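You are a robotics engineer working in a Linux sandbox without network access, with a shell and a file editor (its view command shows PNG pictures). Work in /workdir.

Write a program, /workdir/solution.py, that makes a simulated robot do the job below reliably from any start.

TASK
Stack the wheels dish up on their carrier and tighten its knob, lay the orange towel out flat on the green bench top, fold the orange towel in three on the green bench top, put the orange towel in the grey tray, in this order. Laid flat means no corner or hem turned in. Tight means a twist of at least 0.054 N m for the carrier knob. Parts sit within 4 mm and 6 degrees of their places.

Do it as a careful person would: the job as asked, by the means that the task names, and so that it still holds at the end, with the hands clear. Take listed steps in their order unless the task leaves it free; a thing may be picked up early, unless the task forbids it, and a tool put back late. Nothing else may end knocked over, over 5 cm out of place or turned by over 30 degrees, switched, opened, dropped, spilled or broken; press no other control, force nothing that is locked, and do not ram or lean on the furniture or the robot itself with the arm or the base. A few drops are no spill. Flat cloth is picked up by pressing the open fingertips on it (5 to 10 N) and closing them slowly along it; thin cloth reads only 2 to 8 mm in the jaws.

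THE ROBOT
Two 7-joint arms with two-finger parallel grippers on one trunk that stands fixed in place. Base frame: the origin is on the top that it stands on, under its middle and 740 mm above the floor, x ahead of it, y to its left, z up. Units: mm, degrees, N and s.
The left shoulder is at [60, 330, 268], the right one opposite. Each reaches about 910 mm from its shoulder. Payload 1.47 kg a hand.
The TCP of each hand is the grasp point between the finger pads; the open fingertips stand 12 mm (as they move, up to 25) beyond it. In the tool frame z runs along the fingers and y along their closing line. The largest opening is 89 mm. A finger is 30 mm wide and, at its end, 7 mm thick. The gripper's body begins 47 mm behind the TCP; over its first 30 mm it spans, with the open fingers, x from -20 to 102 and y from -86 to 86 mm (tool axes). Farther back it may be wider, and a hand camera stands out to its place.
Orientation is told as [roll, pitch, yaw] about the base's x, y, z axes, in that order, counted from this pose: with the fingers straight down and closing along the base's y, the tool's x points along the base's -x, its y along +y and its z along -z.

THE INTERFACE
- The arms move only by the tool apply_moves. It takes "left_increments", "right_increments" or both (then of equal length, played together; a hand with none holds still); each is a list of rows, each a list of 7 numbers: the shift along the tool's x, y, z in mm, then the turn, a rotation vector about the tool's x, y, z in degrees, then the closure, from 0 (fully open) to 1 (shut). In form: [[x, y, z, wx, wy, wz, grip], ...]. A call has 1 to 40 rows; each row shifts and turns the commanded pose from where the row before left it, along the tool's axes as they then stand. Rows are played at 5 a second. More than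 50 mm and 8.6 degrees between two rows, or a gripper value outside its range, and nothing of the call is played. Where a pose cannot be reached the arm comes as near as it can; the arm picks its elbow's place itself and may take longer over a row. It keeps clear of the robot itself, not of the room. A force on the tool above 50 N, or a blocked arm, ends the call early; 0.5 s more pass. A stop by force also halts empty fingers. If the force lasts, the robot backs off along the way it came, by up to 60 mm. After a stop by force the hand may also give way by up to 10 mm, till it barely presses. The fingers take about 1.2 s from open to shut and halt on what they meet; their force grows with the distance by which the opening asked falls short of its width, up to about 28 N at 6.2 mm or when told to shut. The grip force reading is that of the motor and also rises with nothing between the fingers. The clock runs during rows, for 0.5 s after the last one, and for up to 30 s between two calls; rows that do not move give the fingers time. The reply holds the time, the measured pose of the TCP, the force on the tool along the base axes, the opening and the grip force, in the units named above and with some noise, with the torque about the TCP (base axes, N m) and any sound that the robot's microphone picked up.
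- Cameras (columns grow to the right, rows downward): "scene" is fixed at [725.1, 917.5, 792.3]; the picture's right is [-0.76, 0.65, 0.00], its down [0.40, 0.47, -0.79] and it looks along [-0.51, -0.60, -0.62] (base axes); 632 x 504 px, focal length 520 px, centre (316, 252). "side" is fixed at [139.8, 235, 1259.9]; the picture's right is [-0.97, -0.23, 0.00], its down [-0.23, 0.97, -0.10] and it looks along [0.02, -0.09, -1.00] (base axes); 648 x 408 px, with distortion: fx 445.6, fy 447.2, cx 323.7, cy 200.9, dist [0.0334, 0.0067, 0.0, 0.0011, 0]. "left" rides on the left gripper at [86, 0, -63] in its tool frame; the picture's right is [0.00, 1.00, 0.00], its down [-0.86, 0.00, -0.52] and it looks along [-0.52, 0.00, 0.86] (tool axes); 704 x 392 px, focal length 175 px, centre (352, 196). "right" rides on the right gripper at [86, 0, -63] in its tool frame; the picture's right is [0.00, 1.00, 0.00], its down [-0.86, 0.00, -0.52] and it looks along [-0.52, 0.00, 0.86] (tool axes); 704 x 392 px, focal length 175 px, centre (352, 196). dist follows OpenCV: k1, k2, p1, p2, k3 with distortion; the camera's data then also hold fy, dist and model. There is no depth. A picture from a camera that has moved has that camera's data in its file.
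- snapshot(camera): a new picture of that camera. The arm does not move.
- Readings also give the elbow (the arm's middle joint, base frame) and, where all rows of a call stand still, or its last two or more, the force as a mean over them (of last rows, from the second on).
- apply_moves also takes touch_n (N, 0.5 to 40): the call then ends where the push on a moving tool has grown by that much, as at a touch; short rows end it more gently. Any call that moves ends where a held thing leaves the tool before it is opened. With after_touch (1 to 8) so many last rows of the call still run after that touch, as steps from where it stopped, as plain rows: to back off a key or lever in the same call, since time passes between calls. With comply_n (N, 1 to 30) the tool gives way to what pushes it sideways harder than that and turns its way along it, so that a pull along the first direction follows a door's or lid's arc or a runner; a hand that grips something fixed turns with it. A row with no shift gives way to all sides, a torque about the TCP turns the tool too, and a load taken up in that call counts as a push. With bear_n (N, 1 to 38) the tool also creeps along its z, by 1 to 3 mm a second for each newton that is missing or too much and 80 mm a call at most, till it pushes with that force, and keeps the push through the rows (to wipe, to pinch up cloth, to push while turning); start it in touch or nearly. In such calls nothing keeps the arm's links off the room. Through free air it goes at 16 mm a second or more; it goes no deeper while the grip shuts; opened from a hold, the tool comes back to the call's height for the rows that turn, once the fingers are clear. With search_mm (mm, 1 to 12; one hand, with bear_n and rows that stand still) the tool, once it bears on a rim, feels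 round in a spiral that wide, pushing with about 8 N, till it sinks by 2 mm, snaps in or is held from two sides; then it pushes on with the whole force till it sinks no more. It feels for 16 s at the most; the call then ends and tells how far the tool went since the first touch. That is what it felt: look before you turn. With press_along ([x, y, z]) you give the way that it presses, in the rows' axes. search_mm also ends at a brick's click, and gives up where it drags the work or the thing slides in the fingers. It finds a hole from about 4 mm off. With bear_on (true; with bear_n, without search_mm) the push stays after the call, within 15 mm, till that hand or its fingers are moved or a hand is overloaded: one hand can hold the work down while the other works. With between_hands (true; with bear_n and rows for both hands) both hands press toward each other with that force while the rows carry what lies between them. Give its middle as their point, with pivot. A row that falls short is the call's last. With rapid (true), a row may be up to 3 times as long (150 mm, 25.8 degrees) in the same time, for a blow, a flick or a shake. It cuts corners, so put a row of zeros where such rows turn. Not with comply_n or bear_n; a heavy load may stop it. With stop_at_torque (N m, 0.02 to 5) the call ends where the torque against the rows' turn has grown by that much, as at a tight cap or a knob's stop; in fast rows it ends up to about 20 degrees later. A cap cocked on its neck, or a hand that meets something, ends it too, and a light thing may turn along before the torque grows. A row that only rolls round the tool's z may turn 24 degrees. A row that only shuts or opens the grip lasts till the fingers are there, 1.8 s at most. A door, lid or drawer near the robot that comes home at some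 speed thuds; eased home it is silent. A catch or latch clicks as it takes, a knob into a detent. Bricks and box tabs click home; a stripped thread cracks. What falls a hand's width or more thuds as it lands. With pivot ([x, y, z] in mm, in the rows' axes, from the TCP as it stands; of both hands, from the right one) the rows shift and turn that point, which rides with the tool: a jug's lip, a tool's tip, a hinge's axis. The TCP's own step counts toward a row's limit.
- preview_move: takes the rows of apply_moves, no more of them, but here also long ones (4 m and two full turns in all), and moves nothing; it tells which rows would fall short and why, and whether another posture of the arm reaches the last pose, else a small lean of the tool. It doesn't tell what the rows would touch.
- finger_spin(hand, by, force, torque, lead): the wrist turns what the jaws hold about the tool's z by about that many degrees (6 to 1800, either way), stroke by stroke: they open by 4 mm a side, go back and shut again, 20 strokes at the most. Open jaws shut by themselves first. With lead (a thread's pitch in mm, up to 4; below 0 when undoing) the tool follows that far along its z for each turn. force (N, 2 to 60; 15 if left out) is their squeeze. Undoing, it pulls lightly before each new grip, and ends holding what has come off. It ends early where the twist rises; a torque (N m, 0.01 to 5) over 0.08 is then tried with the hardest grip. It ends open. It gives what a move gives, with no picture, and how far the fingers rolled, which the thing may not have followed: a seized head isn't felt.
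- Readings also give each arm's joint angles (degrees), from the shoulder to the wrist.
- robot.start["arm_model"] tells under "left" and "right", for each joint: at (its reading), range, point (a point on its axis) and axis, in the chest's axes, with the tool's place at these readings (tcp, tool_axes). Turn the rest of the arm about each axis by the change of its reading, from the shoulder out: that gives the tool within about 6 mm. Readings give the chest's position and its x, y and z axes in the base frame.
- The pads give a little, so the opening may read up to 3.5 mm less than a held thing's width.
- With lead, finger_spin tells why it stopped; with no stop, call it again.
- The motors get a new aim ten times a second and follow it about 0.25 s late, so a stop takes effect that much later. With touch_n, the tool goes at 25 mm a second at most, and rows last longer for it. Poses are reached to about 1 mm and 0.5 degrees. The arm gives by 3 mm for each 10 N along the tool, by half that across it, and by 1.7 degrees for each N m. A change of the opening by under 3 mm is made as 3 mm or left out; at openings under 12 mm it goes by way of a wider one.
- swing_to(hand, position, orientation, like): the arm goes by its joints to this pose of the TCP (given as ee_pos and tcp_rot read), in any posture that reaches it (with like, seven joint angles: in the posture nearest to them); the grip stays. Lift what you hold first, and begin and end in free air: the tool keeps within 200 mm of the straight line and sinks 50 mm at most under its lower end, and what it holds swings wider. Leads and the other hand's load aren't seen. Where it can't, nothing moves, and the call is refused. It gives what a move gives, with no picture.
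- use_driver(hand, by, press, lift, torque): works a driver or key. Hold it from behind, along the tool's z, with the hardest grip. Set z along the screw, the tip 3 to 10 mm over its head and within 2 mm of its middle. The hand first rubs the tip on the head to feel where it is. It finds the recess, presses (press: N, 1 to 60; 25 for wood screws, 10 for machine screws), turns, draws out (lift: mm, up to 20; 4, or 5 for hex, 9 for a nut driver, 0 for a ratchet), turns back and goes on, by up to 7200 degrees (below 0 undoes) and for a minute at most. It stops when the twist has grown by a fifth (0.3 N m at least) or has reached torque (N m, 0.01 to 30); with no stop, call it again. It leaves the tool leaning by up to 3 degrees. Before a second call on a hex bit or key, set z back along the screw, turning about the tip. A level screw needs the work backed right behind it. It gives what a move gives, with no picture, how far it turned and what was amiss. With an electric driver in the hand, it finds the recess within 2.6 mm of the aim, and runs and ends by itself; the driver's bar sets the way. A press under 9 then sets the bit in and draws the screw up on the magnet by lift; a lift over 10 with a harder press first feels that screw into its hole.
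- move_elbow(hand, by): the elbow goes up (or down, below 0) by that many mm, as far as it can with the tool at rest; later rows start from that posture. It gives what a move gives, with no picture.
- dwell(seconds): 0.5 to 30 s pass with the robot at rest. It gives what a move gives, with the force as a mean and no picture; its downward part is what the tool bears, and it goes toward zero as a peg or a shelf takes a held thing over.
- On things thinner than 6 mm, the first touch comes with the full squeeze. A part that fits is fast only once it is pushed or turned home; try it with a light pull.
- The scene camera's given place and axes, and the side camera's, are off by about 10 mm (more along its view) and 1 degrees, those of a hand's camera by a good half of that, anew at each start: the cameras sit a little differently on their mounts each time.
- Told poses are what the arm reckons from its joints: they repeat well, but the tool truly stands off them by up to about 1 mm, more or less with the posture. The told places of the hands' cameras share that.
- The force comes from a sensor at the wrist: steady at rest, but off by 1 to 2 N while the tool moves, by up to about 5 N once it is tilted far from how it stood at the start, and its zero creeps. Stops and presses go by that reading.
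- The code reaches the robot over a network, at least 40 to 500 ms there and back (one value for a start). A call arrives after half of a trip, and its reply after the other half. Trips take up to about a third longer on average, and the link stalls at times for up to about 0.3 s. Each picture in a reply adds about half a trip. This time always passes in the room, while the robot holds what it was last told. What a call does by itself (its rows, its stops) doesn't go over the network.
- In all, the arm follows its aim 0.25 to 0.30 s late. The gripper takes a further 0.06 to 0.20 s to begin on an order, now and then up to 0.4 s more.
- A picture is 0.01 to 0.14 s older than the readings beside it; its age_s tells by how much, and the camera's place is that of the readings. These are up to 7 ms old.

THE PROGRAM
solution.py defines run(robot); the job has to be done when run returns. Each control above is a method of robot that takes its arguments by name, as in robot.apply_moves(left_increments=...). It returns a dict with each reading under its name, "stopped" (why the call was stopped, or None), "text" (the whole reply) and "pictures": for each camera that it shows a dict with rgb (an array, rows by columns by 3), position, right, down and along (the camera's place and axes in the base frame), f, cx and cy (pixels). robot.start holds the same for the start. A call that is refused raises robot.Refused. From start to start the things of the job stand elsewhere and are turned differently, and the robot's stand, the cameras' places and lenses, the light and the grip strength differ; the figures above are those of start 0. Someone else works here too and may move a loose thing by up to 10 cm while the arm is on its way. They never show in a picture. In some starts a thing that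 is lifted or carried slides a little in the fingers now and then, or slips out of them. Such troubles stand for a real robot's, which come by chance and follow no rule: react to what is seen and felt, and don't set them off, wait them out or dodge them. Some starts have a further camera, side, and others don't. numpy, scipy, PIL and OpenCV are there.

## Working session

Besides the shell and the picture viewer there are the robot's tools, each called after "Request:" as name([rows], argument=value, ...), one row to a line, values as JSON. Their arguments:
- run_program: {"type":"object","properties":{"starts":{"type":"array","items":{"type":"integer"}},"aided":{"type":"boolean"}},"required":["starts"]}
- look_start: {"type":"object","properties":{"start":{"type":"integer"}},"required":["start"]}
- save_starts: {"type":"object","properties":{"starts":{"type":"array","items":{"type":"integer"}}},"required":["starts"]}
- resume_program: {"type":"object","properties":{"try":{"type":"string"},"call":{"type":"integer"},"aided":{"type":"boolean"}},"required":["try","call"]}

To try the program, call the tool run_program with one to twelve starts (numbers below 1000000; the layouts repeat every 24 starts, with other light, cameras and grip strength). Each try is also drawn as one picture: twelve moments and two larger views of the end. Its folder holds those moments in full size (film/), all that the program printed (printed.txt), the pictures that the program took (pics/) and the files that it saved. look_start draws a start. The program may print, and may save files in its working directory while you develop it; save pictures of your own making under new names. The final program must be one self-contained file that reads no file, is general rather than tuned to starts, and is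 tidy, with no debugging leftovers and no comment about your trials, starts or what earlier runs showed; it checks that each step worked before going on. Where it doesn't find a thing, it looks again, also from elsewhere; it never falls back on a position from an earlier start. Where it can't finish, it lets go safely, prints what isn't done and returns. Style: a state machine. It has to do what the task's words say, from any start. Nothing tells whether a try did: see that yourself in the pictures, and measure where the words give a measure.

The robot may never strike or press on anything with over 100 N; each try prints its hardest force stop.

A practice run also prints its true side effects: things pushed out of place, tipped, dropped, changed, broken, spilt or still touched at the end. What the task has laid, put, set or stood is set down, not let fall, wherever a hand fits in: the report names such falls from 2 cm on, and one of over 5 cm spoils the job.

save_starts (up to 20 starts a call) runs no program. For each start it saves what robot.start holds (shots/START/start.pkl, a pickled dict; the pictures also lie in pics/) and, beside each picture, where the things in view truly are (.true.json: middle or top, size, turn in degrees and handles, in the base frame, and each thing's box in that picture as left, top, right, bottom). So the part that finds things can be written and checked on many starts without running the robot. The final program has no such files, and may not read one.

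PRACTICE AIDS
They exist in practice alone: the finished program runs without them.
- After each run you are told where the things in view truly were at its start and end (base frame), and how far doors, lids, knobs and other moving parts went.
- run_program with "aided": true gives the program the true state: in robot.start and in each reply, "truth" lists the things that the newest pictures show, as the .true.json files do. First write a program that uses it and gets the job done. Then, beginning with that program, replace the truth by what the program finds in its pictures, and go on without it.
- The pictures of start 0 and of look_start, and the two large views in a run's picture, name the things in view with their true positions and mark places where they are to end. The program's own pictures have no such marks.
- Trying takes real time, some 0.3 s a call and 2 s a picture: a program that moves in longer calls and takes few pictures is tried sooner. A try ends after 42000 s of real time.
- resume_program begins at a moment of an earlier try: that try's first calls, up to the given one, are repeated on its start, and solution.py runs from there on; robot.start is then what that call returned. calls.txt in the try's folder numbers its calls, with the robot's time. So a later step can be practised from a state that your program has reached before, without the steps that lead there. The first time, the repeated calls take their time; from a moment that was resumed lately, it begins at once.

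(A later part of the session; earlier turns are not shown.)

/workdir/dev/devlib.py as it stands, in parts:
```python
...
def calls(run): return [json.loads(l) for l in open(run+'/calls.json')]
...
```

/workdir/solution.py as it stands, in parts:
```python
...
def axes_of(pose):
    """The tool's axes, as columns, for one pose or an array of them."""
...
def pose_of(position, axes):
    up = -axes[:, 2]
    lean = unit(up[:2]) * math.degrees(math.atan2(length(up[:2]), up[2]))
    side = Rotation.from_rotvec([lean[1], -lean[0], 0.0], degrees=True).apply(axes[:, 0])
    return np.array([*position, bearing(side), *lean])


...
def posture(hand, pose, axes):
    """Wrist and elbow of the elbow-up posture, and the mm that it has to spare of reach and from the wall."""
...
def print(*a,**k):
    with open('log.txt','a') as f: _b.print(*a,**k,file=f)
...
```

```bash
cd /workdir; cat src/a_core.py
```

```text
"""Stack the wheels on their carrier and tighten its knob, then lay the towel out flat, fold it
in three and put it in the tray.

Units are mm, degrees and N, in the base frame. A pose is [x, y, z, heading, lean_x, lean_y]: the
TCP, the compass direction of the hand's camera side, and how far the wrist leans along x and y.
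"""
import math
from collections import Counter, namedtuple
from enum import Enum, auto
from itertools import product

import cv2
import numpy as np
from scipy.optimize import least_squares
from scipy.spatial.transform import Rotation

# The robot.
HANDS = ("left", "right")
OTHER = {"left": "right", "right": "left"}
SIDE = {"left": 1.0, "right": -1.0}
SHOULDER = {"left": np.array([60.0, 330.0, 268.0]), "right": np.array([60.0, -330.0, 268.0])}
UPPER_ARM, FOREARM, WRIST_OFFSET, HAND_LENGTH = 297.7, 351.2, 76.0, 247.0
SHOULDER_HOUSING = 88.0  # how far its middle stands out to the inner side of the arm
WRIST_SPAN = (142.0, 638.0)  # least and greatest distance from the shoulder to the wrist
ROLL_LIMIT = 165.0
ELBOW_SWING_LIMIT = 120.0  # sideways from its highest place
WOUND_UP = 80.0  # twist of the upper arm beyond which raising the elbow no longer undoes it
ELBOW_BACK_LIMIT = -100.0  # there is a wall behind the robot
OPEN = 88.9
CAMERA = (92.0, 0.0, -72.0)  # middle of a hand camera's housing, in the tool frame

# The things.
WHEEL_COUNT, WHEEL_RADIUS, WHEEL_HEIGHT = 4, 28.0, 26.0
HUB_RADIUS, HUB_HEIGHT = 22.5, 25.5
KNOB_RADIUS, KNOB_HEIGHT, KNOB_NECK, THREAD_PITCH = 14.5, 18.0, 5.0, 1.25
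FOOT_RADIUS, FOOT_HEIGHT, ROD_TOP = 45.0, 14.0, 127.0
STACK_TOP = FOOT_HEIGHT + WHEEL_COUNT * WHEEL_HEIGHT
TOWEL_LENGTH, TOWEL_WIDTH = 356.0, 254.0
TRAY_LENGTH, TRAY_WIDTH, TRAY_HEIGHT, TRAY_FLOOR = 330.0, 200.0, 25.0, 4.0


class Setback(Exception):
    """A step went wrong in a way that is worth another attempt."""


class NoWay(Setback):
    """No clear way was found for an arm, and nothing has moved."""


# ---------------------------------------------------------------------------------- geometry

def wrap(angle, period=360.0):
    return (angle + period / 2) % period - period / 2


def length(vector):
    return np.linalg.norm(vector, axis=-1)


def unit(vector):
    return vector / np.maximum(length(vector), 1e-9)[..., None]


def compass(angle):
    return np.stack([np.cos(np.radians(angle)), np.sin(np.radians(angle))], axis=-1)


def bearing(vector):
    return np.degrees(np.arctan2(vector[..., 1], vector[..., 0]))


def turned(points, angle):
    return np.asarray(points) @ np.array([compass(angle), compass(angle + 90)])


def azimuth(hand, point):
    return bearing(point[..., :2] - SHOULDER[hand][:2])


def at_height(point, z):
    return np.array([point[0], point[1], z], float)


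def shifted(pose, shift):
    """The pose moved by an (x, y) or (x, y, z) shift."""
    moved = np.array(pose, float)
    moved[..., :len(shift)] += shift
    return moved


def raised(pose, by):
    return shifted(pose, (0.0, 0.0, by))


def backed_off(pose, by):
    """The pose(s) drawn back along the fingers."""
    return np.concatenate([point_on(pose, (0.0, 0.0, -by)), pose[..., 3:]], axis=-1)


def axes_of(pose):
    """The tool's axes, as columns, for one pose or an array of them."""
    flat = np.reshape(pose, (-1, 6))
    cos, sin = compass(flat[:, 3]).T
    zero = np.zeros(len(flat))
    upright = np.stack([cos, sin, zero, sin, -cos, zero, zero, zero, zero - 1], -1).reshape(-1, 3, 3)
    lean = Rotation.from_rotvec(np.stack([-flat[:, 5], flat[:, 4], zero], -1), degrees=True)
    return (lean.as_matrix() @ upright).reshape(np.shape(pose)[:-1] + (3, 3))


def pose_of(position, axes):
    up = -axes[:, 2]
    lean = unit(up[:2]) * math.degrees(math.atan2(length(up[:2]), up[2]))
    side = Rotation.from_rotvec([lean[1], -lean[0], 0.0], degrees=True).apply(axes[:, 0])
    return np.array([*position, bearing(side), *lean])


def pose_holding(point, offset, heading, lean=(0.0, 0.0)):
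    """The pose(s) at which the tool-frame point `offset` lies at `point`."""
    shape = np.broadcast_shapes(np.shape(point)[:-1], np.shape(heading), np.shape(lean)[:-1])
    pose = np.zeros(shape + (6,))
    pose[..., 3], pose[..., 4:] = heading, lean
    pose[..., :3] = point - point_on(pose, offset)
    return pose


def point_on(pose, offset):
    """Where the tool-frame point `offset` lies at this pose."""
    return pose[..., :3] + (axes_of(pose) @ np.asarray(offset, float)[..., None])[..., 0]


def offset_of(pose, point):
    return axes_of(pose).T @ (point - pose[:3])


def tip_length(opening):
    """How far the fingertips stand beyond the TCP; they swing out on 55 mm links."""
    return math.sqrt(55.0 ** 2 - (opening / 2 - 9.0) ** 2) - 30.0


def resampled(path, count):
    """`count` evenly numbered points along a sequence of poses or points."""
    path = np.asarray(path, float)
    where = np.linspace(0, len(path) - 1, count)
    return np.stack([np.interp(where, np.arange(len(path)), column) for column in path.T], -1)


# --------------------------------------------------------------------------- room for the arms

class Block(namedtuple("Block", "centre radius top half angle", defaults=((0.0, 0.0), 0.0))):
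    """An upright obstacle: a rectangle with the given half sides, grown by a radius."""

    def gap(self, points):
        """Distance in plan from the points to the outline, negative inside."""
        along = compass(self.angle)
        x, y = points[..., 0] - self.centre[0], points[..., 1] - self.centre[1]
        u = np.abs(x * along[0] + y * along[1]) - self.half[0]
        v = np.abs(y * along[0] - x * along[1]) - self.half[1]
        return corner_distance(u, v) - self.radius

    def distance(self, points):
        return corner_distance(self.gap(points), points[..., 2] - self.top)


def corner_distance(u, v):
    return np.hypot(np.maximum(u, 0), np.maximum(v, 0)) + np.minimum(np.maximum(u, v), 0)


TRUNK = [Block((0.0, 0.0), 26.0, 1500.0), Block((0.0, 0.0), 48.0, 100.0),
         Block((-12.0, 0.0), 4.0, 130.0, (78.0, 26.0))]
PEDESTALS = [Block(SHOULDER[hand][:2], radius, top) for hand in HANDS
             for radius, top in ((50.0, 320.0), (64.0, 12.0))]


def hand_balls(opening, load):
    """Balls [x, y, z, radius] in the tool frame that cover the hand, its camera and a round load."""
    y, z = opening / 2, tip_length(opening)
    balls = [(*CAMERA, 28), (58, 0, -103, 18), (-48, 0, -105, 30),
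             (0, 0, -145, 48), (0, 0, -200, 48), (0, 0, -250, 50)] + ([(0, 0, 19, load)] if load else [])
    for s in (-1, 1):
        balls += [(8, s * (y + 4), z - 7, 7), (-8, s * (y + 4), z - 7, 7), (0, s * (y + 7), z - 30, 15),
                  (0, s * (y + 20), z - 58, 22), (0, s * 25, -85, 38)]
    return np.array(balls, float)


def posture(hand, pose, axes):
    """Wrist and elbow of the elbow-up posture, and the mm that it has to spare of reach and from the wall."""
    shoulder, tool_z = SHOULDER[hand], axes[..., 2]
    heel = pose[..., :3] - HAND_LENGTH * tool_z
    outward = unit((heel - shoulder) * [1, 1, 0])
    wrist = heel - WRIST_OFFSET * unit(outward - (outward * tool_z).sum(-1, keepdims=True) * tool_z)
    span, ahead = length(wrist - shoulder), ((wrist - shoulder) * outward).sum(-1)
    bend = np.arccos(np.clip((UPPER_ARM ** 2 + span ** 2 - FOREARM ** 2) / (2 * UPPER_ARM * span), -1, 1))
    rise = (np.arctan2(wrist[..., 2] - shoulder[2], ahead) + bend)[..., None]
    elbow = shoulder + UPPER_ARM * (np.cos(rise) * outward + np.sin(rise) * [0, 0, 1])
    from_wall = wall_gap(elbow, SIDE[hand] * outward[..., 1])
    return wrist, elbow, np.minimum.reduce([span - WRIST_SPAN[0], WRIST_SPAN[1] - span, ahead - 110.0, from_wall - 5.0])


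def wall_gap(elbow, facing):
    """Room between the wall and the elbow. The forearm's housing stands far out on one side of it, and the
    upper arm's less far on the other; `facing` is the cosine between the forearm's side and the wall's."""
    return elbow[..., 0] - np.maximum(30.0 * np.abs(facing), 85.0 * facing - 20.0) - ELBOW_BACK_LIMIT


class Body:
    """One arm as a set of balls, at a pose or an array of poses."""

    def __init__(self, hand, pose, opening, load=0.0, first_joint=None):
        self.hand, self.pose = hand, pose
        axes, balls = axes_of(pose), hand_balls(opening, load)
        wrist, elbow, self.spare = posture(hand, pose, axes)
        self.span = length(wrist - SHOULDER[hand])
        outer_side = SIDE[hand] * unit(np.cross([0, 0, 1], wrist - SHOULDER[hand]))
        housing = -outer_side if first_joint is None else np.append(compass(-SIDE[hand] * (first_joint + 90.0)), 0.0)
        links = [wrist + 60.0 * outer_side, SHOULDER[hand] + SHOULDER_HOUSING * housing]
        links += [wrist + t * (elbow - wrist) for t in (0.0, 0.25, 0.5, 0.75, 1.0)]
        links += [elbow + t * (SHOULDER[hand] - elbow) for t in (0.3, 0.6, 1.0)]
        self.in_hand = len(balls)
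        self.centres = np.concatenate([pose[..., None, :3] + balls[:, :3] @ np.swapaxes(axes, -1, -2),
                                       np.stack(links, -2)], -2)
        self.radii = np.concatenate([balls[:, 3], [55, 78, 58, 58, 58, 62, 68, 62, 62, 75]])

    def roll(self):
        """How far the last joint may be turned; a sideways lean turns it, the more so with an inward one."""
        ahead, lean = azimuth(self.hand, self.centres[..., 5, :]), self.pose[..., 4:]
        outward, sideways = (lean * compass(ahead)).sum(-1), (lean * compass(ahead + 90.0)).sum(-1)
        upright = self.pose[..., 3] - ahead
        return np.maximum(np.abs(upright), np.abs(upright - sideways * np.clip(1.0 - 0.05 * outward, 0.7, 2.5)))

    def room(self, blocks):
        """The least margin at each pose: of reach, of wrist roll and to the obstacles."""
        count = self.in_hand
        hand, radii = self.centres[..., :count, :], self.radii[:count]
        margins = [self.spare, ROLL_LIMIT - self.roll(),
                   hand[..., 0, 2] - radii[0], (hand[..., 0] - radii).min(-1) - ELBOW_BACK_LIMIT + 50.0,
                   (length(hand - SHOULDER[self.hand]) - radii).min(-1) - 90.0]
        other_arm = Block(SHOULDER[OTHER[self.hand]][:2], 76.0, 600.0)
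        margins += [(block.distance(self.centres) - self.radii).min(-1) for block in TRUNK]
        margins += [(block.distance(hand) - radii).min(-1) for block in [other_arm, *PEDESTALS, *blocks]]
        return np.minimum.reduce(margins)

    def gap_to(self, other):
        apart = length(self.centres[..., :, None, :] - other.centres[..., None, :, :])
        return (apart - self.radii[:, None] - other.radii).min((-1, -2))


def arc(hand, start, goal, bulge, delay):
    """Poses from start to goal that go round the shoulder rather than past it. A `delay` over 1 puts off the roll."""
    def polar(pose):
        angle = azimuth(hand, pose)
        return [angle, length(pose[:2] - SHOULDER[hand][:2]), pose[2], pose[3] - angle,
                pose[4:] @ compass(angle), pose[4:] @ compass(angle + 90)]

    count = 2 + int(max(length(goal[:3] - start[:3]) / 55.0, length(goal[3:] - start[3:]) / 20.0, bulge / 20.0))
    angle, reach, z, roll, out, across = resampled([polar(start), polar(goal)], count).T
    part = np.linspace(0.0, 1.0, count)
    reach = reach + bulge * np.sin(math.pi * part)
    roll = roll[0] + (roll[-1] - roll[0]) * part / (part + delay * (1.0 - part))
    lean = compass(angle) * out[:, None] + compass(angle + 90) * across[:, None]
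    return np.column_stack([SHOULDER[hand][:2] + compass(angle) * reach[:, None], z, angle + roll, lean])


def within_reach(hand, point, nearest, farthest):
    """The point, moved along the line from the shoulder until it lies at a fitting distance."""
    away = point[:2] - SHOULDER[hand][:2]
    return SHOULDER[hand][:2] + unit(away) * np.clip(length(away), nearest, farthest)


def routes(hand, start, goal):
    """Ways from start to goal, the shortest first."""
    for level in (0.0, 125.0, 205.0, 280.0):
        if 0.0 < level <= min(start[2], goal[2]):
            continue
        for nearest in (300.0, 0.0)[level == 0.0:]:
            first, last = (np.array([*within_reach(hand, pose, nearest, math.inf), level, *pose[3:]])
                           if pose[2] < level else pose for pose in (start, goal))
            climb = resampled([start, first], 1 + math.ceil(length(first - start) / 55.0))
            sink = resampled([last, goal], 1 + math.ceil(length(last - goal) / 55.0))
            for delay, bulge in product((1.0, 5.0, 0.2), (0.0, 80.0, 160.0, -80.0)):
                yield np.concatenate([climb[:-1], arc(hand, first, last, bulge, delay), sink[1:]])


# ------------------------------------------------------------------------------------ motion

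class Linkage:
    """Foresees how an arm's joints follow the tool, each step with the least change of angles."""

    def __init__(self, hand, model, chest):
        self.hand, self.rest, self.axes = hand, np.array(model["at"]), unit(np.array(model["axis"]))
        self.points = np.array(model["point"]) + chest
        self.tcp, self.tool_axes = np.array(model["tcp"]) + chest, np.array(model["tool_axes"]).T

    def frames(self, angles):
        """A point on each joint's axis, these axes, the TCP and the tool's axes."""
        turn, shift, points, axes = np.eye(3), np.zeros(3), [], []
        joints = Rotation.from_rotvec(self.axes * (angles - self.rest)[:, None], degrees=True).as_matrix()
        for point, axis, joint in zip(self.points, self.axes, joints):
            points.append(turn @ point + shift)
            axes.append(turn @ axis)
            turn, shift = turn @ joint, shift + turn @ (point - joint @ point)
        return np.array(points), np.array(axes), turn @ self.tcp + shift, turn @ self.tool_axes

    def clear_steps(self, angles, poses):
        """How many steps the arm can take along the poses: with its elbow at ease, and with it off the wall."""
        angles, gaps, asides, twists = np.array(angles, float), [], [], []
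        for pose, goal in zip(poses, axes_of(poses)):
            for part in (0.34, 0.5, 1.0):
                points, axes, tcp, tool_axes = self.frames(angles)
                lack = np.concatenate([pose[:3] - tcp, Rotation.from_matrix(goal @ tool_axes.T).as_rotvec()])
                rates = np.vstack([np.cross(axes, tcp - points).T, axes.T])
                angles += part * np.degrees(np.linalg.pinv(rates) @ lack).clip(-30.0, 30.0)
            points, axes = self.frames(angles)[:2]
            elbow, wrist = points[[3, 5], :2] - SHOULDER[self.hand][:2]
            gaps.append(wall_gap(points[3], -SIDE[self.hand] * axes[3, 0]))
            asides.append(abs(elbow @ turned(unit(wrist), 90.0)))
            twists.append(abs(angles[2]))
        gaps, asides, twists = np.array([gaps, asides, twists])
        cramped = (gaps < min(0.0, gaps[0] - 5.0)) | (asides > max(ELBOW_SWING_LIMIT, asides[0] + 40.0))
        if twists[0] < WOUND_UP < twists.max():
            cramped[1:] |= twists[1:] > 0.6 * WOUND_UP
        at_wall = gaps < np.minimum(np.where(np.arange(len(gaps)) > 1, -10.0, -28.0), gaps[0] - 2.0)
        return [np.append(barred, True).argmax() - 1 for barred in (cramped, at_wall)]


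class Arms:
    """Moves the two arms by poses in the base frame and keeps their latest readings."""

    def __init__(self, robot):
        self.robot, self.reading = robot, robot.start
        self.linkage = {hand: Linkage(hand, robot.start["arm_model"][hand], robot.start["chest position"])
                        for hand in HANDS}
        self.aim = {hand: self.pose(hand) for hand in HANDS}
        self.opening = {hand: self.width(hand) for hand in HANDS}
        self.was_hindered = False  # on the last way through free air; the next one is then felt out slowly

    def pose(self, hand):
        turn = Rotation.from_euler("xyz", self.reading[hand + "_tcp_rot"], degrees=True)
        pose = pose_of(self.reading[hand + "_ee_pos"], turn.as_matrix() * [-1, 1, -1])
        by_joint = azimuth(hand, pose) + SIDE[hand] * self.joints(hand)[6]
        pose[3] = by_joint + wrap(pose[3] - by_joint)
        return pose

    def joints(self, hand):
        return self.reading[hand + "_joint angles"]

    def width(self, hand):
        return float(np.clip(self.reading[hand + "_gripper_width"], 0.0, OPEN))

    def force(self, hand):
        return np.array(self.reading.get(hand + "_mean force", self.reading[hand + "_contact_force"]))

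    def holds(self, hand):
        return self.opening[hand] == 0.0 and self.width(hand) > 1.15

    def body(self, hand):
        return Body(hand, self.aim[hand], self.width(hand), first_joint=self.joints(hand)[0])

    def note(self, reply, hands=()):
        """Take in a reply. A hand that was stopped or fell short goes on from where it is."""
        self.reading = reply
        for hand in hands:
            pose = self.pose(hand)
            if reply["stopped"] or length(pose - self.aim[hand]) > 8.0:
                self.aim[hand] = pose
        return reply["stopped"]

    def take_over(self, reply, hand):
        """Go on from wherever a built-in skill has left the hand."""
        self.reading = reply
        self.aim[hand] = self.pose(hand)

    def rest(self, seconds):
        self.note(self.robot.dwell(seconds=seconds))

    def follow(self, paths, opening=None, step=40.0, turn=8.0, **options):
        """Lead each hand through its poses, in step with the other. Returns why it stopped, or None.

        `opening` and `step` (mm a row) are one value, or one for each pose.
        """
        count = len(next(iter(paths.values())))
        steps = np.broadcast_to(step, count)
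        tracks = {hand: [np.append(self.aim[hand], self.opening[hand])] for hand in paths}
        for index in range(count):
            goals = {hand: np.append(path[index], self.opening[hand] if opening is None
                                     else np.broadcast_to(opening, count)[index]) for hand, path in paths.items()}
            changes = [goals[hand] - tracks[hand][-1] for hand in paths]
            rows = max(max(length(c[:3]) / steps[index], length(c[3:6]) / turn) for c in changes)
            for hand, track in tracks.items():
                track.extend(resampled([track[-1], goals[hand]], max(1, math.ceil(rows - 1e-6)) + 1)[1:])
        return self.play({hand: np.array(track) for hand, track in tracks.items()}, options)

    def play(self, tracks, options):
        """Send the tracks in calls of up to 40 rows, raising an elbow where it would stray too far."""
        first, last, lifted = 0, len(next(iter(tracks.values()))) - 1, set()
        while first < last:
            clear = {hand: self.linkage[hand].clear_steps(self.joints(hand), track[first:first + 41, :6])
                     for hand, track in tracks.items()}
            cramped = min(clear, key=clear.get)
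            end = first + clear[cramped][0]
            if (cramped, first) in lifted:
                end = max(end, first + min(4, *(steps[1] for steps in clear.values())))
                if end == first:
                    return "there is no room for the elbow"
            if end > first:
                rows = {hand + "_increments": self.rows(track[first:end + 1]) for hand, track in tracks.items()}
                reply = self.robot.apply_moves(**rows, **options)
                for hand, track in tracks.items():
                    self.aim[hand], self.opening[hand] = track[end, :6].copy(), track[end, 6]
                if self.note(reply, tracks):
                    return reply["stopped"]
                if any(length(self.aim[hand][:3] - track[end, :3]) > 35.0 for hand, track in tracks.items()):
                    return "an arm fell short"
            if end < min(first + 40, last):
                lifted.add((cramped, end))
                self.note(self.robot.move_elbow(hand=cramped, by=250))
            first = end
        return None

    @staticmethod
    def rows(track):
        axes = axes_of(track[:, :6])
        into_tool = np.swapaxes(axes[:-1], 1, 2)
        shifts = (into_tool @ np.diff(track[:, :3], axis=0)[..., None])[..., 0]
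        turns = Rotation.from_matrix(into_tool @ axes[1:]).as_rotvec(degrees=True)
        closures = np.clip(1.0 - track[1:, 6] / OPEN, 0.0, 1.0)
        return np.column_stack([shifts, turns, closures]).round(4).tolist()

    def move(self, hand, *poses, **how):
        return self.follow({hand: poses}, **how)

    def grip(self, hand, opening):
        return self.move(hand, self.aim[hand], opening=opening)

    def swing(self, hand, pose, first_joint):
        """Go to an upright pose by the joints, with the first one at about this angle."""
        orientation = Rotation.from_matrix(axes_of(pose) * [-1, 1, -1]).as_euler("xyz", degrees=True)
        like = np.array([first_joint, 0.0, -SIDE[hand] * azimuth(hand, pose) - first_joint, 117.0, 0.0, 63.0, 0.0])
        reply = self.robot.swing_to(hand=hand, position=pose[:3].tolist(), orientation=orientation.tolist(), like=like.tolist())
        self.take_over(reply, hand)

    def settle(self, hand, pose):
        """Go to a nearby pose in free air and work off what the arm lacks of it."""
        self.move(hand, pose, step=15.0)
        lack = pose - self.pose(hand)
        if length(lack[:2]) > 1.5 or length(lack[4:]) > 1.0:
            self.move(hand, self.aim[hand] + 0.7 * lack)

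    def route(self, hand, goal, blocks, opening, load, other, apart):
        """The first way with room to spare that stays `apart` from the other arm, else the roomiest: (margin, poses)."""
        best = (-math.inf, None)
        for path in routes(hand, self.aim[hand], goal):
            body = Body(hand, resampled(path, 3 * len(path) - 2), opening, load)
            room = body.room(blocks)
            margin = min(room.min() - min(room[0] - 2.0, room[-1] - 2.0, 12.0), body.gap_to(other).min() - apart)
            if margin > best[0]:
                best = (margin, path)
            if margin >= 0.0:
                break
        return best

    def stages(self, goals, blocks, opening, load):
        """The paths to the goals: both hands at once where they keep apart, else one after the other."""
        wide = {hand: max(self.width(hand), opening or 0.0) for hand in HANDS}
        now = {hand: self.body(hand) for hand in HANDS}
        then = {hand: Body(hand, goals[hand], wide[hand]) if hand in goals else now[hand] for hand in HANDS}
        apart = min(now["left"].gap_to(now["right"]), then["left"].gap_to(then["right"]), 45.0) - 4.0

        def way(hand, bodies):
            return self.route(hand, goals[hand], blocks, wide[hand], load, bodies[OTHER[hand]], apart)

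        late = {hand: way(hand, then) for hand in goals}
        count = max(len(path) for _, path in late.values())
        stages = [{hand: resampled(path, count) for hand, (_, path) in late.items()}]
        margin = min(margin for margin, _ in late.values())
        if len(goals) == 2:
            gaps = Body("left", stages[0]["left"], wide["left"]).gap_to(Body("right", stages[0]["right"], wide["right"]))
            if gaps.min() < apart or margin < 0.0:
                early = {hand: way(hand, now) for hand in HANDS}
                lead = max(HANDS, key=lambda hand: min(early[hand][0], late[OTHER[hand]][0]))
                margin = min(early[lead][0], late[OTHER[lead]][0])
                stages = [{lead: early[lead][1]}, {OTHER[lead]: late[OTHER[lead]][1]}]
        if margin < -12.0:
            raise NoWay("there is no clear way for the arm")
        return stages

    def travel(self, goals, blocks, opening=None, load=0.0):
        """Bring one hand or both through free air to their goals."""
        pace = dict(step=28.0, turn=8.4) if load else dict(rapid=True, step=70.0, turn=23.0)
        pace = dict(step=12.0, turn=4.0, touch_n=12.0) if self.was_hindered else pace
        for stage in self.stages(goals, blocks, opening, load) if goals else []:
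            self.was_hindered = True
            stopped = self.follow({hand: [*path[1:], path[-1]] for hand, path in stage.items()}, opening, **pace)
            if stopped:
                raise Setback(stopped)
            for hand in stage:
                if length(self.pose(hand) - goals[hand]) > 8.0:
                    self.move(hand, goals[hand], step=15.0, turn=4.0, touch_n=12.0)
                if length(self.pose(hand) - goals[hand]) > 8.0:
                    raise Setback(f"the {hand} arm fell short of its goal")
            self.was_hindered = False
```

```bash
cd /workdir; cat src/c_cell.py; grep -l "no room for the elbow" runs/0[34]*/printed.txt | xargs -I{} sh -c 'echo -n "{} "; grep -c "no room for the elbow" {}' | sed 's/runs.//;s/.printed.txt//' | tr '\n' ';'
```

```text
# ------------------------------------------------------------------------- what is on the bench

HEADINGS = np.arange(-150.0, 151.0, 7.5)  # counted from the direction in which the arm points
MID_BENCH = np.array([340.0, 0.0])
SLOPES_IN_VIEW = (-0.92, 0.26)  # of a hand camera's rays, toward its side
PARKED, ASIDE = 46.0, 70.0  # how far an arm turns outward to wait, and to make way for the other


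def upright_over(hand, point, z, roll=0.0):
    return np.array([point[0], point[1], z, azimuth(hand, point) + roll, 0.0, 0.0])


def parked(hand):
    return upright_over(hand, SHOULDER[hand][:2] + 430.0 * compass(PARKED * SIDE[hand]), 240.0)


def aside(hand):
    return upright_over(hand, SHOULDER[hand][:2] + 465.0 * compass(ASIDE * SIDE[hand]), 240.0)


def far_apart(places):
    """The places, without those that lie within a wheel's width of an earlier one."""
    kept = []
    for place in places:
        kept += [place] * all(length(place - other) > 2 * HUB_RADIUS for other in kept)
    return kept


class Cell:
    """What is known of the things on the bench, and the means to look at them again."""

    def __init__(self, robot):
        self.robot, self.arms, self.hand_eye = robot, Arms(robot), HandEye()
        self.bench = self.carrier = self.knob = self.tray = self.towel = None
        self.wheels, self.strays, self.missed_pinches, self.stacked, self.surveys = [], [], [], 0, 0

    def look(self, hand):
        return View(self.robot.snapshot(camera=hand)["pictures"][hand], self.hand_eye.mount[hand])

    def blocks(self, but=None):
        """The rigid things as obstacles, but for the one at the given place."""
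        blocks = [Block(wheel, WHEEL_RADIUS, WHEEL_HEIGHT) for wheel in self.wheels]
        if self.knob is not None:
            blocks.append(Block(self.knob, KNOB_RADIUS, KNOB_HEIGHT))
        if self.carrier is not None:
            blocks += [Block(self.carrier, FOOT_RADIUS, FOOT_HEIGHT),
                       Block(self.carrier, WHEEL_RADIUS, hub_level(self.stacked)),
                       Block(self.carrier, KNOB_RADIUS, STACK_TOP + KNOB_HEIGHT)]
        if self.tray is not None:
            blocks += tray_walls(self.tray)
        return [block for block in blocks if but is None or length(block.centre - but) > 1.0]

    def clearance(self, points):
        """How far the points lie from the bench's edge and from all that stands on it."""
        blocks = self.blocks() + TRUNK + PEDESTALS + ([] if self.tray is None else [tray_outline(self.tray)])
        return np.minimum.reduce([block.gap(points) for block in blocks] + [self.bench.margin(points)])

    def floor(self, point):
        return TRAY_FLOOR if self.tray is not None and tray_outline(self.tray).gap(point) < 0.0 else 0.0

    def misses_at(self, point):
        return sum(length(point - miss) < 12.0 for miss in self.missed_pinches)

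    def is_waiting(self, hand):
        return min(length(self.arms.aim[hand] - pose) for pose in (parked(hand), aside(hand))) < 10.0

    def go(self, goals, **how):
        """Bring the hands to their goals, by way of their waiting places if they hinder each other."""
        self.unwind(goals)
        try:
            self.go_straight(goals, **how)
        except NoWay:
            self.park(load=how.get("load", 0.0))
            self.go_straight(goals, **how)

    def go_straight(self, goals, **how):
        """A hand without a goal goes to wait at the side, and goes first if the other comes near its shoulder."""
        idle = {hand: parked(hand) for hand in HANDS if hand not in goals and not self.is_waiting(hand)}
        for hand, goal in goals.items():
            if OTHER[hand] not in goals and length(goal[:2] - SHOULDER[OTHER[hand]][:2]) < 300.0:
                self.arms.travel(idle, self.blocks(), **how)
                self.make_way(hand, goal[None])
                idle = {}
        self.arms.travel({**idle, **goals}, self.blocks(), **how)

    def park(self, **how):
        self.arms.travel({hand: parked(hand) for hand in HANDS if not self.is_waiting(hand)}, self.blocks(), **how)

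    def unwind(self, hands):
        """Bring back to its plain posture an arm that has wound up about its upper link."""
        arms = self.arms
        wound = [hand for hand in hands if abs(arms.joints(hand)[2]) > (45.0 if self.is_waiting(hand) else WOUND_UP)]
        if wound and not any(map(arms.holds, HANDS)):
            self.park()
            for hand in wound:
                print("DEV unwind", hand, round(arms.joints(hand)[2]))
                arms.swing(hand, parked(hand), -PARKED)

    def make_way(self, hand, poses):
        """Turn the housing on the waiting arm's shoulder away if this hand comes close to it at these poses."""
        arms, waiting = self.arms, OTHER[hand]
        margins = np.minimum(Body(hand, poses, arms.width(hand)).gap_to(arms.body(waiting)) - 35.0,
                             length(poses[:, :2] - SHOULDER[waiting][:2]) - 250.0)
        toward = SIDE[waiting] * azimuth(waiting, poses[margins.argmin()])
        first_joint = -90.0 - toward + (95.0 if toward > -30.0 else -95.0)
        if margins.min() < 0.0 and self.is_waiting(waiting) and abs(arms.joints(waiting)[0] - first_joint) > 25.0:
            print("DEV make way", waiting, round(first_joint))
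            arms.swing(waiting, aside(waiting), first_joint)

    def free_hands(self):
        """Set down whatever the hands hold, open them and draw them up clear of the things."""
        arms = self.arms
        arms.rest(1.0)
        lowered = {hand: [raised(arms.aim[hand], min(30.0 - arms.aim[hand][2], 0.0))] for hand in HANDS if arms.holds(hand)}
        if lowered:
            arms.follow(lowered, step=5.0, touch_n=5.0)
        for hand in HANDS:
            aim = arms.aim[hand]
            arms.move(hand, aim, raised(aim, np.clip(175.0 - aim[2], 0.0, 70.0)),
                      opening=min(arms.width(hand) + 24.0, OPEN), step=20.0)

    def look_down_on(self, points, z, ahead=0.0, hands=HANDS):
        """Get the points into one picture, with their middle about `ahead` of the TCP on the camera's side."""
        middle, options = np.mean(points, axis=0), []
        for hand in hands:
            poses = np.array([upright_over(hand, within_reach(hand, middle + shift, 300.0, 640.0), z, roll)
                              for shift in level_grid((-120, -120), (161, 121), 40.0, 0.0).reshape(-1, 3)[:, :2] for roll in HEADINGS])
            side, present = compass(poses[:, 3]), self.arms.aim[hand]
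            slopes = (((points - poses[:, None, :2]) * side[:, None]).sum(-1) - CAMERA[0]) / (z - CAMERA[2])
            score = (np.minimum(Body(hand, poses, self.arms.width(hand)).room(self.blocks()), 20.0)
                     - 80.0 * np.abs(slopes - np.clip(slopes, *SLOPES_IN_VIEW)).max(1)
                     - 0.06 * length(poses[:, :2] + ahead * side - middle)
                     - 0.02 * np.abs(poses[:, 3] - present[3]) - 0.003 * length(poses[:, :2] - present[:2])
                     - 10.0 * (length(poses[:, :2] - SHOULDER[OTHER[hand]][:2]) < 250.0))
            options.append((score.max(), hand, poses[score.argmax()]))
        _, hand, pose = max(options, key=lambda option: option[0])
        self.go({hand: pose})
        return self.look(hand)

    def survey(self):
        """Look over the whole bench, each time from other places."""
        ahead, roll = [(365.0, 0.0), (330.0, 90.0), (430.0, -45.0)][self.surveys % 3]
        self.surveys += 1
        pictures = []
        for middle in (165.0, -165.0):
            self.go({hand: np.array([ahead, middle + 285.0 * SIDE[hand], 320.0, roll * SIDE[hand], 0.0, 0.0])
                     for hand in HANDS}, opening=OPEN)
            pictures += [(hand, self.look(hand).picture) for hand in HANDS]
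        self.take_stock(pictures)
        for hand in reversed(HANDS):
            if self.wheels and not self.hand_eye.is_known(hand):
                self.calibrate(hand)
                self.take_stock(pictures)

    def take_stock(self, pictures):
        views = [View(picture, self.hand_eye.mount[hand]) for hand, picture in pictures]
        bench = Bench(views)
        if self.bench is None or bench.area > 0.97 * self.bench.area:
            self.bench = bench

        def best_first(finder):
            found = [(fit, view) for view in views for fit in finder(view, self.bench)]
            found.sort(key=lambda pair: length(pair[0].centre - pair[1].position[:2]) - 400.0 * pair[0].share)
            return [fit for fit, _ in found]

        self.carrier = next((fit.centre for fit in best_first(find_carriers)), None)
        self.knob = next((fit.centre for fit in best_first(find_knobs)), None)
        self.towel = next((fit.centre for fit in best_first(find_towels)), None)
        self.tray = next(iter(best_first(find_trays)), self.tray)
        self.wheels = far_apart(fit.centre for fit in best_first(self.loose_hubs))
        self.strays = far_apart(place for view in views for place, _ in self.stray_patches(view))

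    def loose_hubs(self, view, bench):
        """Fits of the wheels that lie level on the bench."""
        fits = find_hubs(view, bench)
        if self.carrier is None:
            return fits
        top = view.on_plane(view.project(at_height(self.carrier, hub_level(self.stacked))), HUB_HEIGHT)
        return [fit for fit in fits if length(fit.centre - top) > 35.0 and length(fit.centre - self.carrier) > FOOT_RADIUS + 18.0]

    def stray_patches(self, view):
        """(place, pixels) of the yellow patches that belong neither to a level wheel nor to the top of the stack."""
        hubs = [(wheel, HUB_HEIGHT) for wheel in self.wheels]
        hubs += [(self.carrier, hub_level(self.stacked))] * (self.stacked > 0 and self.carrier is not None)
        patches = [(view.on_plane(patch.mean(0), STRAY_LEVEL), patch) for patch in blobs(view.hub_mask(), 12)
                   if all(length(view.on_plane(patch.mean(0), z) - hub) > HUB_RADIUS for hub, z in hubs)]
        return [(place, patch) for place, patch in patches if self.bench.margin(place) > 0.0 and view.is_above(place)]

    def look_round(self, hand, place):
        """Views of the place from several sides."""
        over = within_reach(hand, np.maximum(place, (290.0, -np.inf)), 330.0, 620.0)
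        for z, roll in ((250.0, 0.0), (165.0, 110.0), (165.0, 0.0), (165.0, -110.0)):
            self.go({hand: upright_over(hand, over, z, roll)})
            yield self.look(hand)

    def calibrate(self, hand):
        for view in self.look_round(hand, min(self.wheels, key=lambda wheel: length(wheel - (380.0, 130.0 * SIDE[hand])))):
            self.hand_eye.learn(hand, view, self.loose_hubs(view, self.bench))

    def see_stray(self, near):
        """The middle and the axes of a wheel that does not lie level on the bench, or None if there is none."""
        sightings = []
        for view in self.look_round("left" if near[1] > 0.0 else "right", near):
            patches = [patch for place, patch in self.stray_patches(view) if length(place - near) < 2 * WHEEL_RADIUS]
            patches = [patch for patch in patches if len(patch) > max(60, len(patches[0]) / 3)]  # not its image in the rod
            sightings += [(view, np.concatenate(patches))] if patches else []
        if len(sightings) < 2:
            return None
        misfit, middle, axes = fit_stray(sightings, near)
        print("DEV stray", len(sightings), round(misfit, 2), middle.round(1), axes[:, 2].round(2))
        return (middle, axes) if misfit < 2.0 and length(middle[:2] - self.carrier) > 12.0 else None

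    def see_wheel(self, hand, near):
        """Where the wheel that was last seen at `near` lies now, and by how many quarter turns it has toppled."""
        view = self.look(hand)
        self.hand_eye.learn(hand, view, self.loose_hubs(view, self.bench))
        view = View(view.picture, self.hand_eye.mount[hand])
        self.wheels = [wheel for wheel in self.wheels if length(wheel - near) > 1.0]
        fresh = [fit.centre for fit in self.loose_hubs(view, self.bench) if length(fit.centre - near) < 150.0
                 and all(length(fit.centre - wheel) > WHEEL_RADIUS for wheel in self.wheels)]
        if not fresh:
            raise Setback("the wheel is not where it was")
        self.wheels.append(min(fresh, key=lambda place: length(place - near)))
        return self.wheels[-1], wheel_topple(view, self.wheels[-1])

    def see_knob(self, hand, near):
        view = self.look(hand)
        self.knob = min((fit.centre for fit in find_knobs(view, self.bench)), key=lambda place: length(place - near), default=None)
        if self.knob is None:
            raise Setback("the knob is not where it was")
        quarters = knob_topple(view, self.knob)
        if quarters == 2:
            self.knob = fit_knob(view, self.knob, -KNOB_NECK).centre
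        return self.knob, quarters

    def forget(self, place):
        """Take the loose part at this place off the plan of the bench."""
        self.wheels = [wheel for wheel in self.wheels if length(wheel - place) > 1.0]
        if self.knob is not None and length(self.knob - place) < 1.0:
            self.knob = None

    def look_at_tray(self):
        """Look down on the tray and note where it stands now; returns the view."""
        if self.tray is None:
            raise Setback("the tray is not in view")
        view = self.look_down_on(oblong_corners(Oblong(*self.tray[:2], TRAY_LENGTH, TRAY_WIDTH), -40.0), 260.0)
        fits = find_trays(view, self.bench)
        if not fits:
            raise Setback("the tray is not where it was")
        self.tray = fits[0]
        return view

    def notice_moves(self, view):
        """Follow the tray and the carrier where the view shows them well away from where they stood."""
        for fit in find_trays(view, self.bench):
            if self.tray is None or view.is_above(fit.centre) and 42.0 - 30.0 * fit.share < length(fit.centre - self.tray.centre) < 130.0:
                print("DEV tray moved", self.tray, fit)
                self.tray = fit
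        places = [fit.centre for fit in find_carriers(view, self.bench) if view.is_above(fit.centre)]
        nearest = min(places, key=lambda place: length(place - self.carrier), default=self.carrier)
        if 15.0 < length(nearest - self.carrier) < 130.0:
            print("DEV carrier moved", self.carrier, nearest)
            self.carrier = nearest

    def see_carrier(self, view):
        """Note where the carrier stands now; tell whether it is in the view."""
        fits = [fit_foot(view, self.carrier)]
        if not is_foot(view, fits[0], 0.45):
            fits = find_carriers(view, self.bench)
        if fits:
            self.carrier = min(fits, key=lambda fit: length(fit.centre - self.carrier)).centre
        return bool(fits)
```

```bash
cd /workdir; grep -l "no room for the elbow" runs/0[34]*/log.txt | while read f; do echo -n "$(echo $f | sed 's/runs.//;s/.log.txt//') $(grep 'no room for the elbow' $f | cut -d: -f1 | tr '\n' ' '); "; done; echo; for f in $(grep -l "no room for the elbow" runs/0{38,40}*/log.txt); do echo $f; grep -B7 -A8 "no room for the elbow" $f | grep -v "^CALL\|^DEV pinch" | cut -c1-170 | head -24; done | head -80
```

```text
031_start202 LAY_TOWEL ; 031_start203 LAY_TOWEL ; 033_start211 LAY_TOWEL LAY_TOWEL ; 034_start253 LAY_TOWEL ; 037_start283 LAY_TOWEL ; 040_start304 LAY_TOWEL LAY_TOWEL ; 040_start330 LAY_TOWEL LAY_TOWEL LAY_TOWEL LAY_TOWEL LAY_TOWEL LAY_TOWEL ; 
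runs/040_start304/log.txt
DEV widths [2.9, 2.9]
DEV carry 0.0 [325. 297. 366.  78. 215.]
DEV LAY_TOWEL 370 849.5 4 [272.97014831 116.02436843]
DEV site [330. 300. -10. 227.]
DEV side same -10
DEV carry -18.2 [479. 274.   4.  80. 227.]
LAY_TOWEL: there is no room for the elbow
DEV REGAIN_TOWEL 380 868.4 4 [272.97014831 116.02436843]
DEV LAY_TOWEL 380 868.4 4 [272.97014831 116.02436843]
DEV site [330. 300. -10. 227.]
DEV side flip 170
DEV carry -3.4 [167. 329.   4.  80. 227.]
DEV CHECK_TOWEL 387 893.5 4 [272.97014831 116.02436843]
DEV outline [313. 305. -11. 350. 260.  96.] True
DEV hem 349 [-12.  -7.  -0. -39.] 304
--
DEV widths [3.1, 2.3]
DEV carry -0.2 [442. 277. 366.  81. 192.]
DEV LAY_TOWEL 537 1266.0 4 [272.97014831 116.02436843]
DEV site [330. 300. -10. 227.]
DEV side same -10
DEV carry -18.1 [479. 274.   4.  80. 227.]
LAY_TOWEL: there is no room for the elbow
DEV REGAIN_TOWEL 546 1283.6 4 [272.97014831 116.02436843]
runs/040_start330/log.txt
DEV widths [2.9, 3.2]
DEV carry -1.2 [376. 129. 366.  54. 156.]
DEV LAY_TOWEL 200 379.3 4 [252.65149123 306.35544427]
DEV site [340. 125.   5. 232.]
DEV side same 5
DEV carry -3.1 [490. 138.   4.  95. 232.]
LAY_TOWEL: there is no room for the elbow
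DEV REGAIN_TOWEL 210 396.1 4 [252.65149123 306.35544427]
DEV LAY_TOWEL 210 396.1 4 [252.65149123 306.35544427]
DEV site [340. 125.   5. 232.]
DEV side flip 185
DEV carry -13.5 [145. 108.   4.  95. 232.]
DEV CHECK_TOWEL 213 418.2 4 [252.65149123 306.35544427]
DEV outline [243.  73. -13. 328. 251.  63.] True
DEV LIFT_TOWEL 217 424.4 4 [252.65149123 306.35544427]
--
DEV widths [2.3, 2.9]
DEV carry -2.2 [329. 144. 366.  55. 107.]
DEV LAY_TOWEL 238 492.3 4 [252.65149123 306.35544427]
DEV site [340. 125.   5. 108.]
DEV side same 5
DEV carry -2.8 [490. 138.   4.  95. 108.]
LAY_TOWEL: there is no room for the elbow
DEV REGAIN_TOWEL 246 505.9 4 [252.65149123 306.35544427]
```

```bash
cd /workdir; python3 dev/show.py 040_start330 198 211 lr | cut -c1-260; cat dev/show.py | head -30; cat dev/dry.py | head -60
```

```text
198 t=370 apply_ left=5 right=5 |l [507.0 203.6 26.3] [0 0 -100] w2.9 F[-1.3 -0.3 5.8] Tz-0.01 g7 |r [409.4 70.6 25.9] [0 -0 14] w3.2 F[0.3 0.6 5.3] Tz-0.01 g9  
199 t=375 apply_ left=20 right=20 |l [421.3 193.4 390.9] [0 0 -126] w2.9 F[-0.3 -0.3 -0.1] Tz0.01 g6 |r [330.4 65.6 389.5] [0 -0 14] w3.2 F[-0.2 0.1 0.0] Tz-0.01 g10  
200 t=379 apply_ left=34 right=34 touch_n=2.0 |l [444.8 224.3 390.7] [0 0 -126] w2.9 F[-1.3 -1.5 0.1] Tz0.01 g6 |r [306.3 33.6 389.4] [-0 -0 14] w3.2 F[0.4 1.3 0.2] Tz0.0 g10 stopped in row 16 (left hand): the force on the tool changed by as muc 
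201 t=386 apply_ left=9 right=9 |l [291.5 229.0 498.3] [-0 0 -108] w2.9 F[-0.3 -0.7 -0.3] Tz0.0 g6 |r [221.3 8.1 498.6] [-0 0 32] w3.2 F[-0.2 1.1 0.4] Tz-0.01 g10  
202 t=387 move_e hand=left by=250 |l [291.9 228.5 498.1] [-0 0 -108] w2.9 F[-0.3 -0.8 0.0] Tz-0.01 g7 |r [221.2 8.2 498.4] [-0 0 32] w3.2 F[-0.2 1.0 0.3] Tz-0.01 g9  left hand out of reach, approached as far as the arm can: row 1
203 t=388 apply_ left=3 right=3 |l [225.5 223.2 497.3] [-2 12 -101] w2.9 F[0.0 -1.4 0.1] Tz0.0 g6 |r [184.8 -0.1 498.0] [0 0 40] w3.2 F[-0.1 1.0 0.2] Tz0.0 g10  
204 t=389 move_e hand=left by=250 |l [225.5 223.4 497.8] [-2 12 -101] w2.9 F[-0.3 -1.3 0.1] Tz0.0 g6 |r [185.0 0.1 498.0] [0 0 40] w3.2 F[0.0 1.0 0.1] Tz0.0 g10  left hand out of reach, approached as far as the arm can: row 1
205 t=390 apply_ left=1 right=1 |l [211.7 222.7 481.7] [-2 12 -99] w2.9 F[-0.6 -1.4 0.3] Tz-0.02 g6 |r [176.6 -2.1 482.5] [0 0 41] w3.2 F[0.0 1.1 0.4] Tz0.01 g10  
206 t=392 move_e hand=left by=250 |l [210.8 223.0 482.0] [-2 12 -99] w2.9 F[-0.3 -1.3 0.2] Tz-0.01 g6 |r [176.6 -1.9 482.7] [0 0 41] w3.2 F[-0.2 1.2 0.2] Tz0.0 g10  left hand out of reach, approached as far as the arm can: row 1
207 t=393 apply_ left=3 right=3 |l [171.2 221.0 435.1] [-13 11 -95] w2.9 F[-0.7 -1.6 -0.4] Tz-0.04 g5 |r [153.4 -6.0 436.1] [0 0 46] w3.2 F[-0.3 1.2 0.3] Tz-0.01 g10  
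208 t=394 move_e hand=left by=250 |l [171.4 221.2 435.2] [-13 11 -95] w2.9 F[-0.3 -1.5 0.0] Tz-0.02 g6 |r [153.1 -5.9 435.8] [0 0 46] w3.2 F[-0.2 1.2 0.2] Tz-0.01 g9  left hand out of reach, approached as far as the arm can: row 1
209 t=395 apply_ left=1 right=1 |l [156.6 220.0 419.0] [-13 12 -93] w2.9 F[-0.6 -1.2 0.0] Tz-0.03 g6 |r [145.0 -7.4 420.7] [0 0 48] w3.2 F[-0.5 1.2 0.3] Tz0.0 g10  
210 t=396 move_e hand=left by=250 |l [156.4 220.1 418.9] [-13 12 -93] w2.9 F[-0.4 -1.5 0.1] Tz-0.04 g6 |r [144.9 -7.3 420.8] [0 0 48] w3.2 F[-0.5 1.2 0.3] Tz0.0 g10  left hand out of reach, approached as far as the arm can: row 1
211 t=409 apply_ left=40 right=40 |l [418.0 246.3 321.4] [0 -0 -85] w2.9 F[1.2 -5.9 0.4] Tz0.02 g6 |r [436.9 20.3 320.6] [0 0 5] w3.2 F[-1.6 5.7 -0.1] Tz0.19 g22  
import sys; sys.path.insert(0,'/workdir/dev')
from devlib import *
run=glob.glob('/workdir/runs/'+sys.argv[1])[0]; a,b=int(sys.argv[2]),int(sys.argv[3]); hs=sys.argv[4] if len(sys.argv)>4 else 'lr'; J='j' in hs
I=lambda v:'['+' '.join('%.0f'%x for x in v)+']'
F=lambda v:'['+' '.join('%.1f'%x for x in v)+']'
for c in calls(run):
    if not a<=c['n']<=b: continue
    r=c['r']; kw={k:(len(v) if 'incr' in k else v) for k,v in c['kw'].items()}; kw=' '.join(f"{k.replace('_increments','')}={v}" for k,v in kw.items())
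    if c['name']=='snapshot':
        print(c['n'],'snap',kw,[ (t['name'][-7:],I(t['centre']),t.get('tilt'),t.get('yaw')) for t in r.get('truth',[]) if 'centre' in t and 'tray' not in t['name'] and 'towel' not in t['name']] if 't' in hs else '',
              [([I(p) for p in t['own_corners']],t['lies_open'],t['top_z']) for t in r.get('truth',[]) if 'towel' in t['name']] if 'c' in hs else ''); continue
    o=f"{c['n']} t={r['clock']:.0f} {c['name'][:6]} {kw}"
    for h in('left','right'):
        if h[0] in hs and (h in kw or c['name']!='apply_moves'): o+=f" |{h[0]} {F(r[h+'_ee_pos'])} {I(r[h+'_tcp_rot'])} w{r[h+'_gripper_width']}"+(f" J{I(r[h+'_joint angles'])} E{I(r[h+'_elbow'])}" if J else f" F{F(r[h+'_contact_force'])} Tz{r[h+'_wrist_torque'][2]} g{r[h+'_finger_force']:.0f}")
    print(o,(r['stopped'] or '')[:70], '; '.join(l[:200] for l in r['text'].split('\n') if not l.startswith(('left_','right_','chest','clock','stopped','hardest','stops so')) and 'joints allow' not in l))
import sys; sys.path.insert(0,'/workdir/dev')
from fakebot import *
KEEP={k:v for k,v in vars(S.TowelWork).items() if callable(v)}
V=json.load(open('/workdir/tmp/towelviews.json'))
for st in map(int,sys.argv[2:]):
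    if 'X' in os.environ:
        for k,v in KEEP.items(): setattr(S.TowelWork,k,v)
        os.environ['ST']=str(st); S._os=os; exec(open(os.environ['X']).read(),S.__dict__)
    c=truth_cell(st); c.wheels=[]; c.knob=None; c.stacked=4; F=Fake(c,c.robot.start); c.robot=c.arms.robot=F; T=S.TowelWork(c); log=[]
    S.print=(lambda *a:print(*a)) if sys.argv[1]=='v' else (lambda *a:log.append(a[1]) if a[0]=='DEV carry' else log.append('D%d/%d'%a[2:]) if a[0]=='DEV drag' else log.append('F%d/%d/%d'%a[1:4]) if a[0]=='DEV fold' else log.append('S'+' '.join(map(str,a[1:]))) if a[0]=='DEV stow' else log.append(a[1]) if a[0]=='DEV side' else None)
    F.poly=S.Outline(S.View(pic(V[str(st)])),c.towel).points if str(st) in V else np.array([t for t in c.truth if 'towel' in t['name']][0]['corners'])[:,:2]
    state=S.State.CHECK_TOWEL; R=lambda o:S.oblong_corners(o,1.5)[[0,2,3,1]]; t0=time.time()
    for k in range(40):
        F.state=state.name
        try: new=getattr(T,state.name.lower())()
        except S.NoWay as e: log.append('NOWAY'); state=S.State.CHECK_TOWEL; continue
        except S.Setback as e:
            print(st,state.name,e); tb=e.__traceback__
            while tb.tb_next: tb=tb.tb_next
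            L=tb.tb_frame.f_locals
            if 'late' in L:
                print('WHY',c.arms.aim,L['goals'],{h:round(v[0]) for h,v in L['late'].items()},{h:round(v[0]) for h,v in L.get('early',{}).items()})
                for h,v in {**L['late'],**L.get('early',{})}.items(): b=S.Body(h,v[1],L['wide'][h]); print(h,b.room(c.blocks()).round(),b.gap_to(L['now'][S.OTHER[h]]).round())
            break
        if state.name=='LAY_TOWEL':
            F.poly=R(S.Oblong(T.shape.centre,T.shape.angle+90,357.,255.)) if T.was_held_lengthwise else R(T.shape._replace(length=357.,width=255.))
            F.long=getattr(F,'long',0) or (T.was_held_lengthwise)
            if 'FLAP' in os.environ and not F.long: F.poly=R(T.shape._replace(length=357.,width=205.))
            log.append('[%d@%d]'%(T.clasp.station[4],T.shape.angle))
        if state.name=='FOLD_TOWEL': F.poly=R(S.Oblong(c.towel,T.shape.angle,258,119))
        if state.name=='STOW_TOWEL': F.poly=R(S.Oblong(c.tray.centre,c.tray.angle,255,119))
        state=new
        if state.name=='DONE' or 'FLAP' in os.environ and state.name=='FOLD_TOWEL': break
    print(st,state.name,k,'calls',F.n,'elbows',getattr(F,'el',0),'t %.0f cpu %.0f'%(F.t,time.time()-t0),' '.join(map(str,log)),F.warn or '',flush=True)
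```

```bash
cd /workdir; cat > dev/x13.py <<'E'
import sys; sys.path.insert(0,'/workdir/dev'); sys.path.insert(0,'/workdir')
from devlib import *
import solution as S, numpy as np
from scipy.spatial.transform import Rotation
for run in sys.argv[1:]:
    L=open('/workdir/runs/'+run+'/log.txt').read().split('\n')
    ns=[int(L[i+1].split()[2]) for i,l in enumerate(L) if 'no room for the elbow' in l]
    C={c['n']:c for c in calls('/workdir/runs/'+run)}
    for n in ns[:2]:
        r=C[n]['r']; h=C[n]['kw'].get('hand','left')
        pose=S.pose_of(r[h+'_ee_pos'],Rotation.from_euler('xyz',r[h+'_tcp_rot'],degrees=True).as_matrix()*[-1,1,-1])
        w,e,sp=S.posture(h,pose,S.axes_of(pose))
        print(run,n,h,pose.round(),'model wrist',w.round(),'elbow',e.round(),'spare',round(float(sp)),'real',np.round(r[h+'_elbow']),np.round(r[h+'_joint angles']))
E
python3 dev/x13.py 031_start202 031_start203 033_start211 034_start253 037_start283 040_start304 040_start330
```

```text
031_start202 332 left [216. 164. 405.  61.  -0.   0.] model wrist [164. 220. 652.] elbow [-58. 454. 512.] spare 16 real [-105.  397.  507.] [ 25. -47.  11. 124.   8. 102.  95.]
031_start203 466 right [ 138. -206.  177.   50.   18.   12.] model wrist [ 170. -211.  433.] elbow [ -61. -466.  504.] spare 11 real [-104. -423.  498.] [ 33. -49.  14. 162.  13.  88. -12.]
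033_start211 186 right [ 103. -122.  403.  -99.   24.   -6.] model wrist [ 161. -210.  639.] elbow [ -46. -464.  512.] spare 26 real [ -95. -412.  509.] [ 31. -46.  10. 126.  28. 114. 144.]
033_start211 250 right [  64. -114.  384.  -96.   31.   -9.] model wrist [ 153. -214.  605.] elbow [ -50. -481.  500.] spare 21 real [-100. -432.  498.] [ 35. -50.   8. 133.  35. 113. 144.]
034_start253 240 right [ 200. -209.  221.   50.   12.   12.] model wrist [ 196. -205.  479.] elbow [ -62. -441.  516.] spare 13 real [ -99. -395.  511.] [ 26. -45.  13. 152.   6.  89. -17.]
037_start283 411 right [  42. -164.  474.  -95.   36.   -0.] model wrist [ 156. -229.  698.] elbow [ -40. -459.  517.] spare 28 real [-106. -371.  512.] [ 17. -45.  12. 113.  36. 140. 140.]
040_start304 380 left [125. 462. 376.  80.  24.  24.] model wrist [189. 505. 623.] elbow [-11. 229. 539.] spare 34 real [-105.  331.  516.] [ -8. -42. -29. 123. -10. 128.  51.]
040_start304 546 left [125. 462. 376.  80.  24.  24.] model wrist [189. 505. 622.] elbow [-11. 229. 539.] spare 34 real [-105.  332.  516.] [ -8. -42. -29. 123. -10. 128.  51.]
040_start330 210 left [156. 220. 419.  88.  12. -12.] model wrist [159. 222. 677.] elbow [-52. 452. 516.] spare 21 real [-101.  393.  510.] [ 25. -45.  11. 119.   4. 122. 121.]
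040_start330 246 left [153. 167. 404.  87.  12.  -0.] model wrist [155. 224. 657.] elbow [-56. 462. 508.] spare 16 real [-107.  403.  504.] [ 26. -48.  10. 124.  15. 113. 124.]
```

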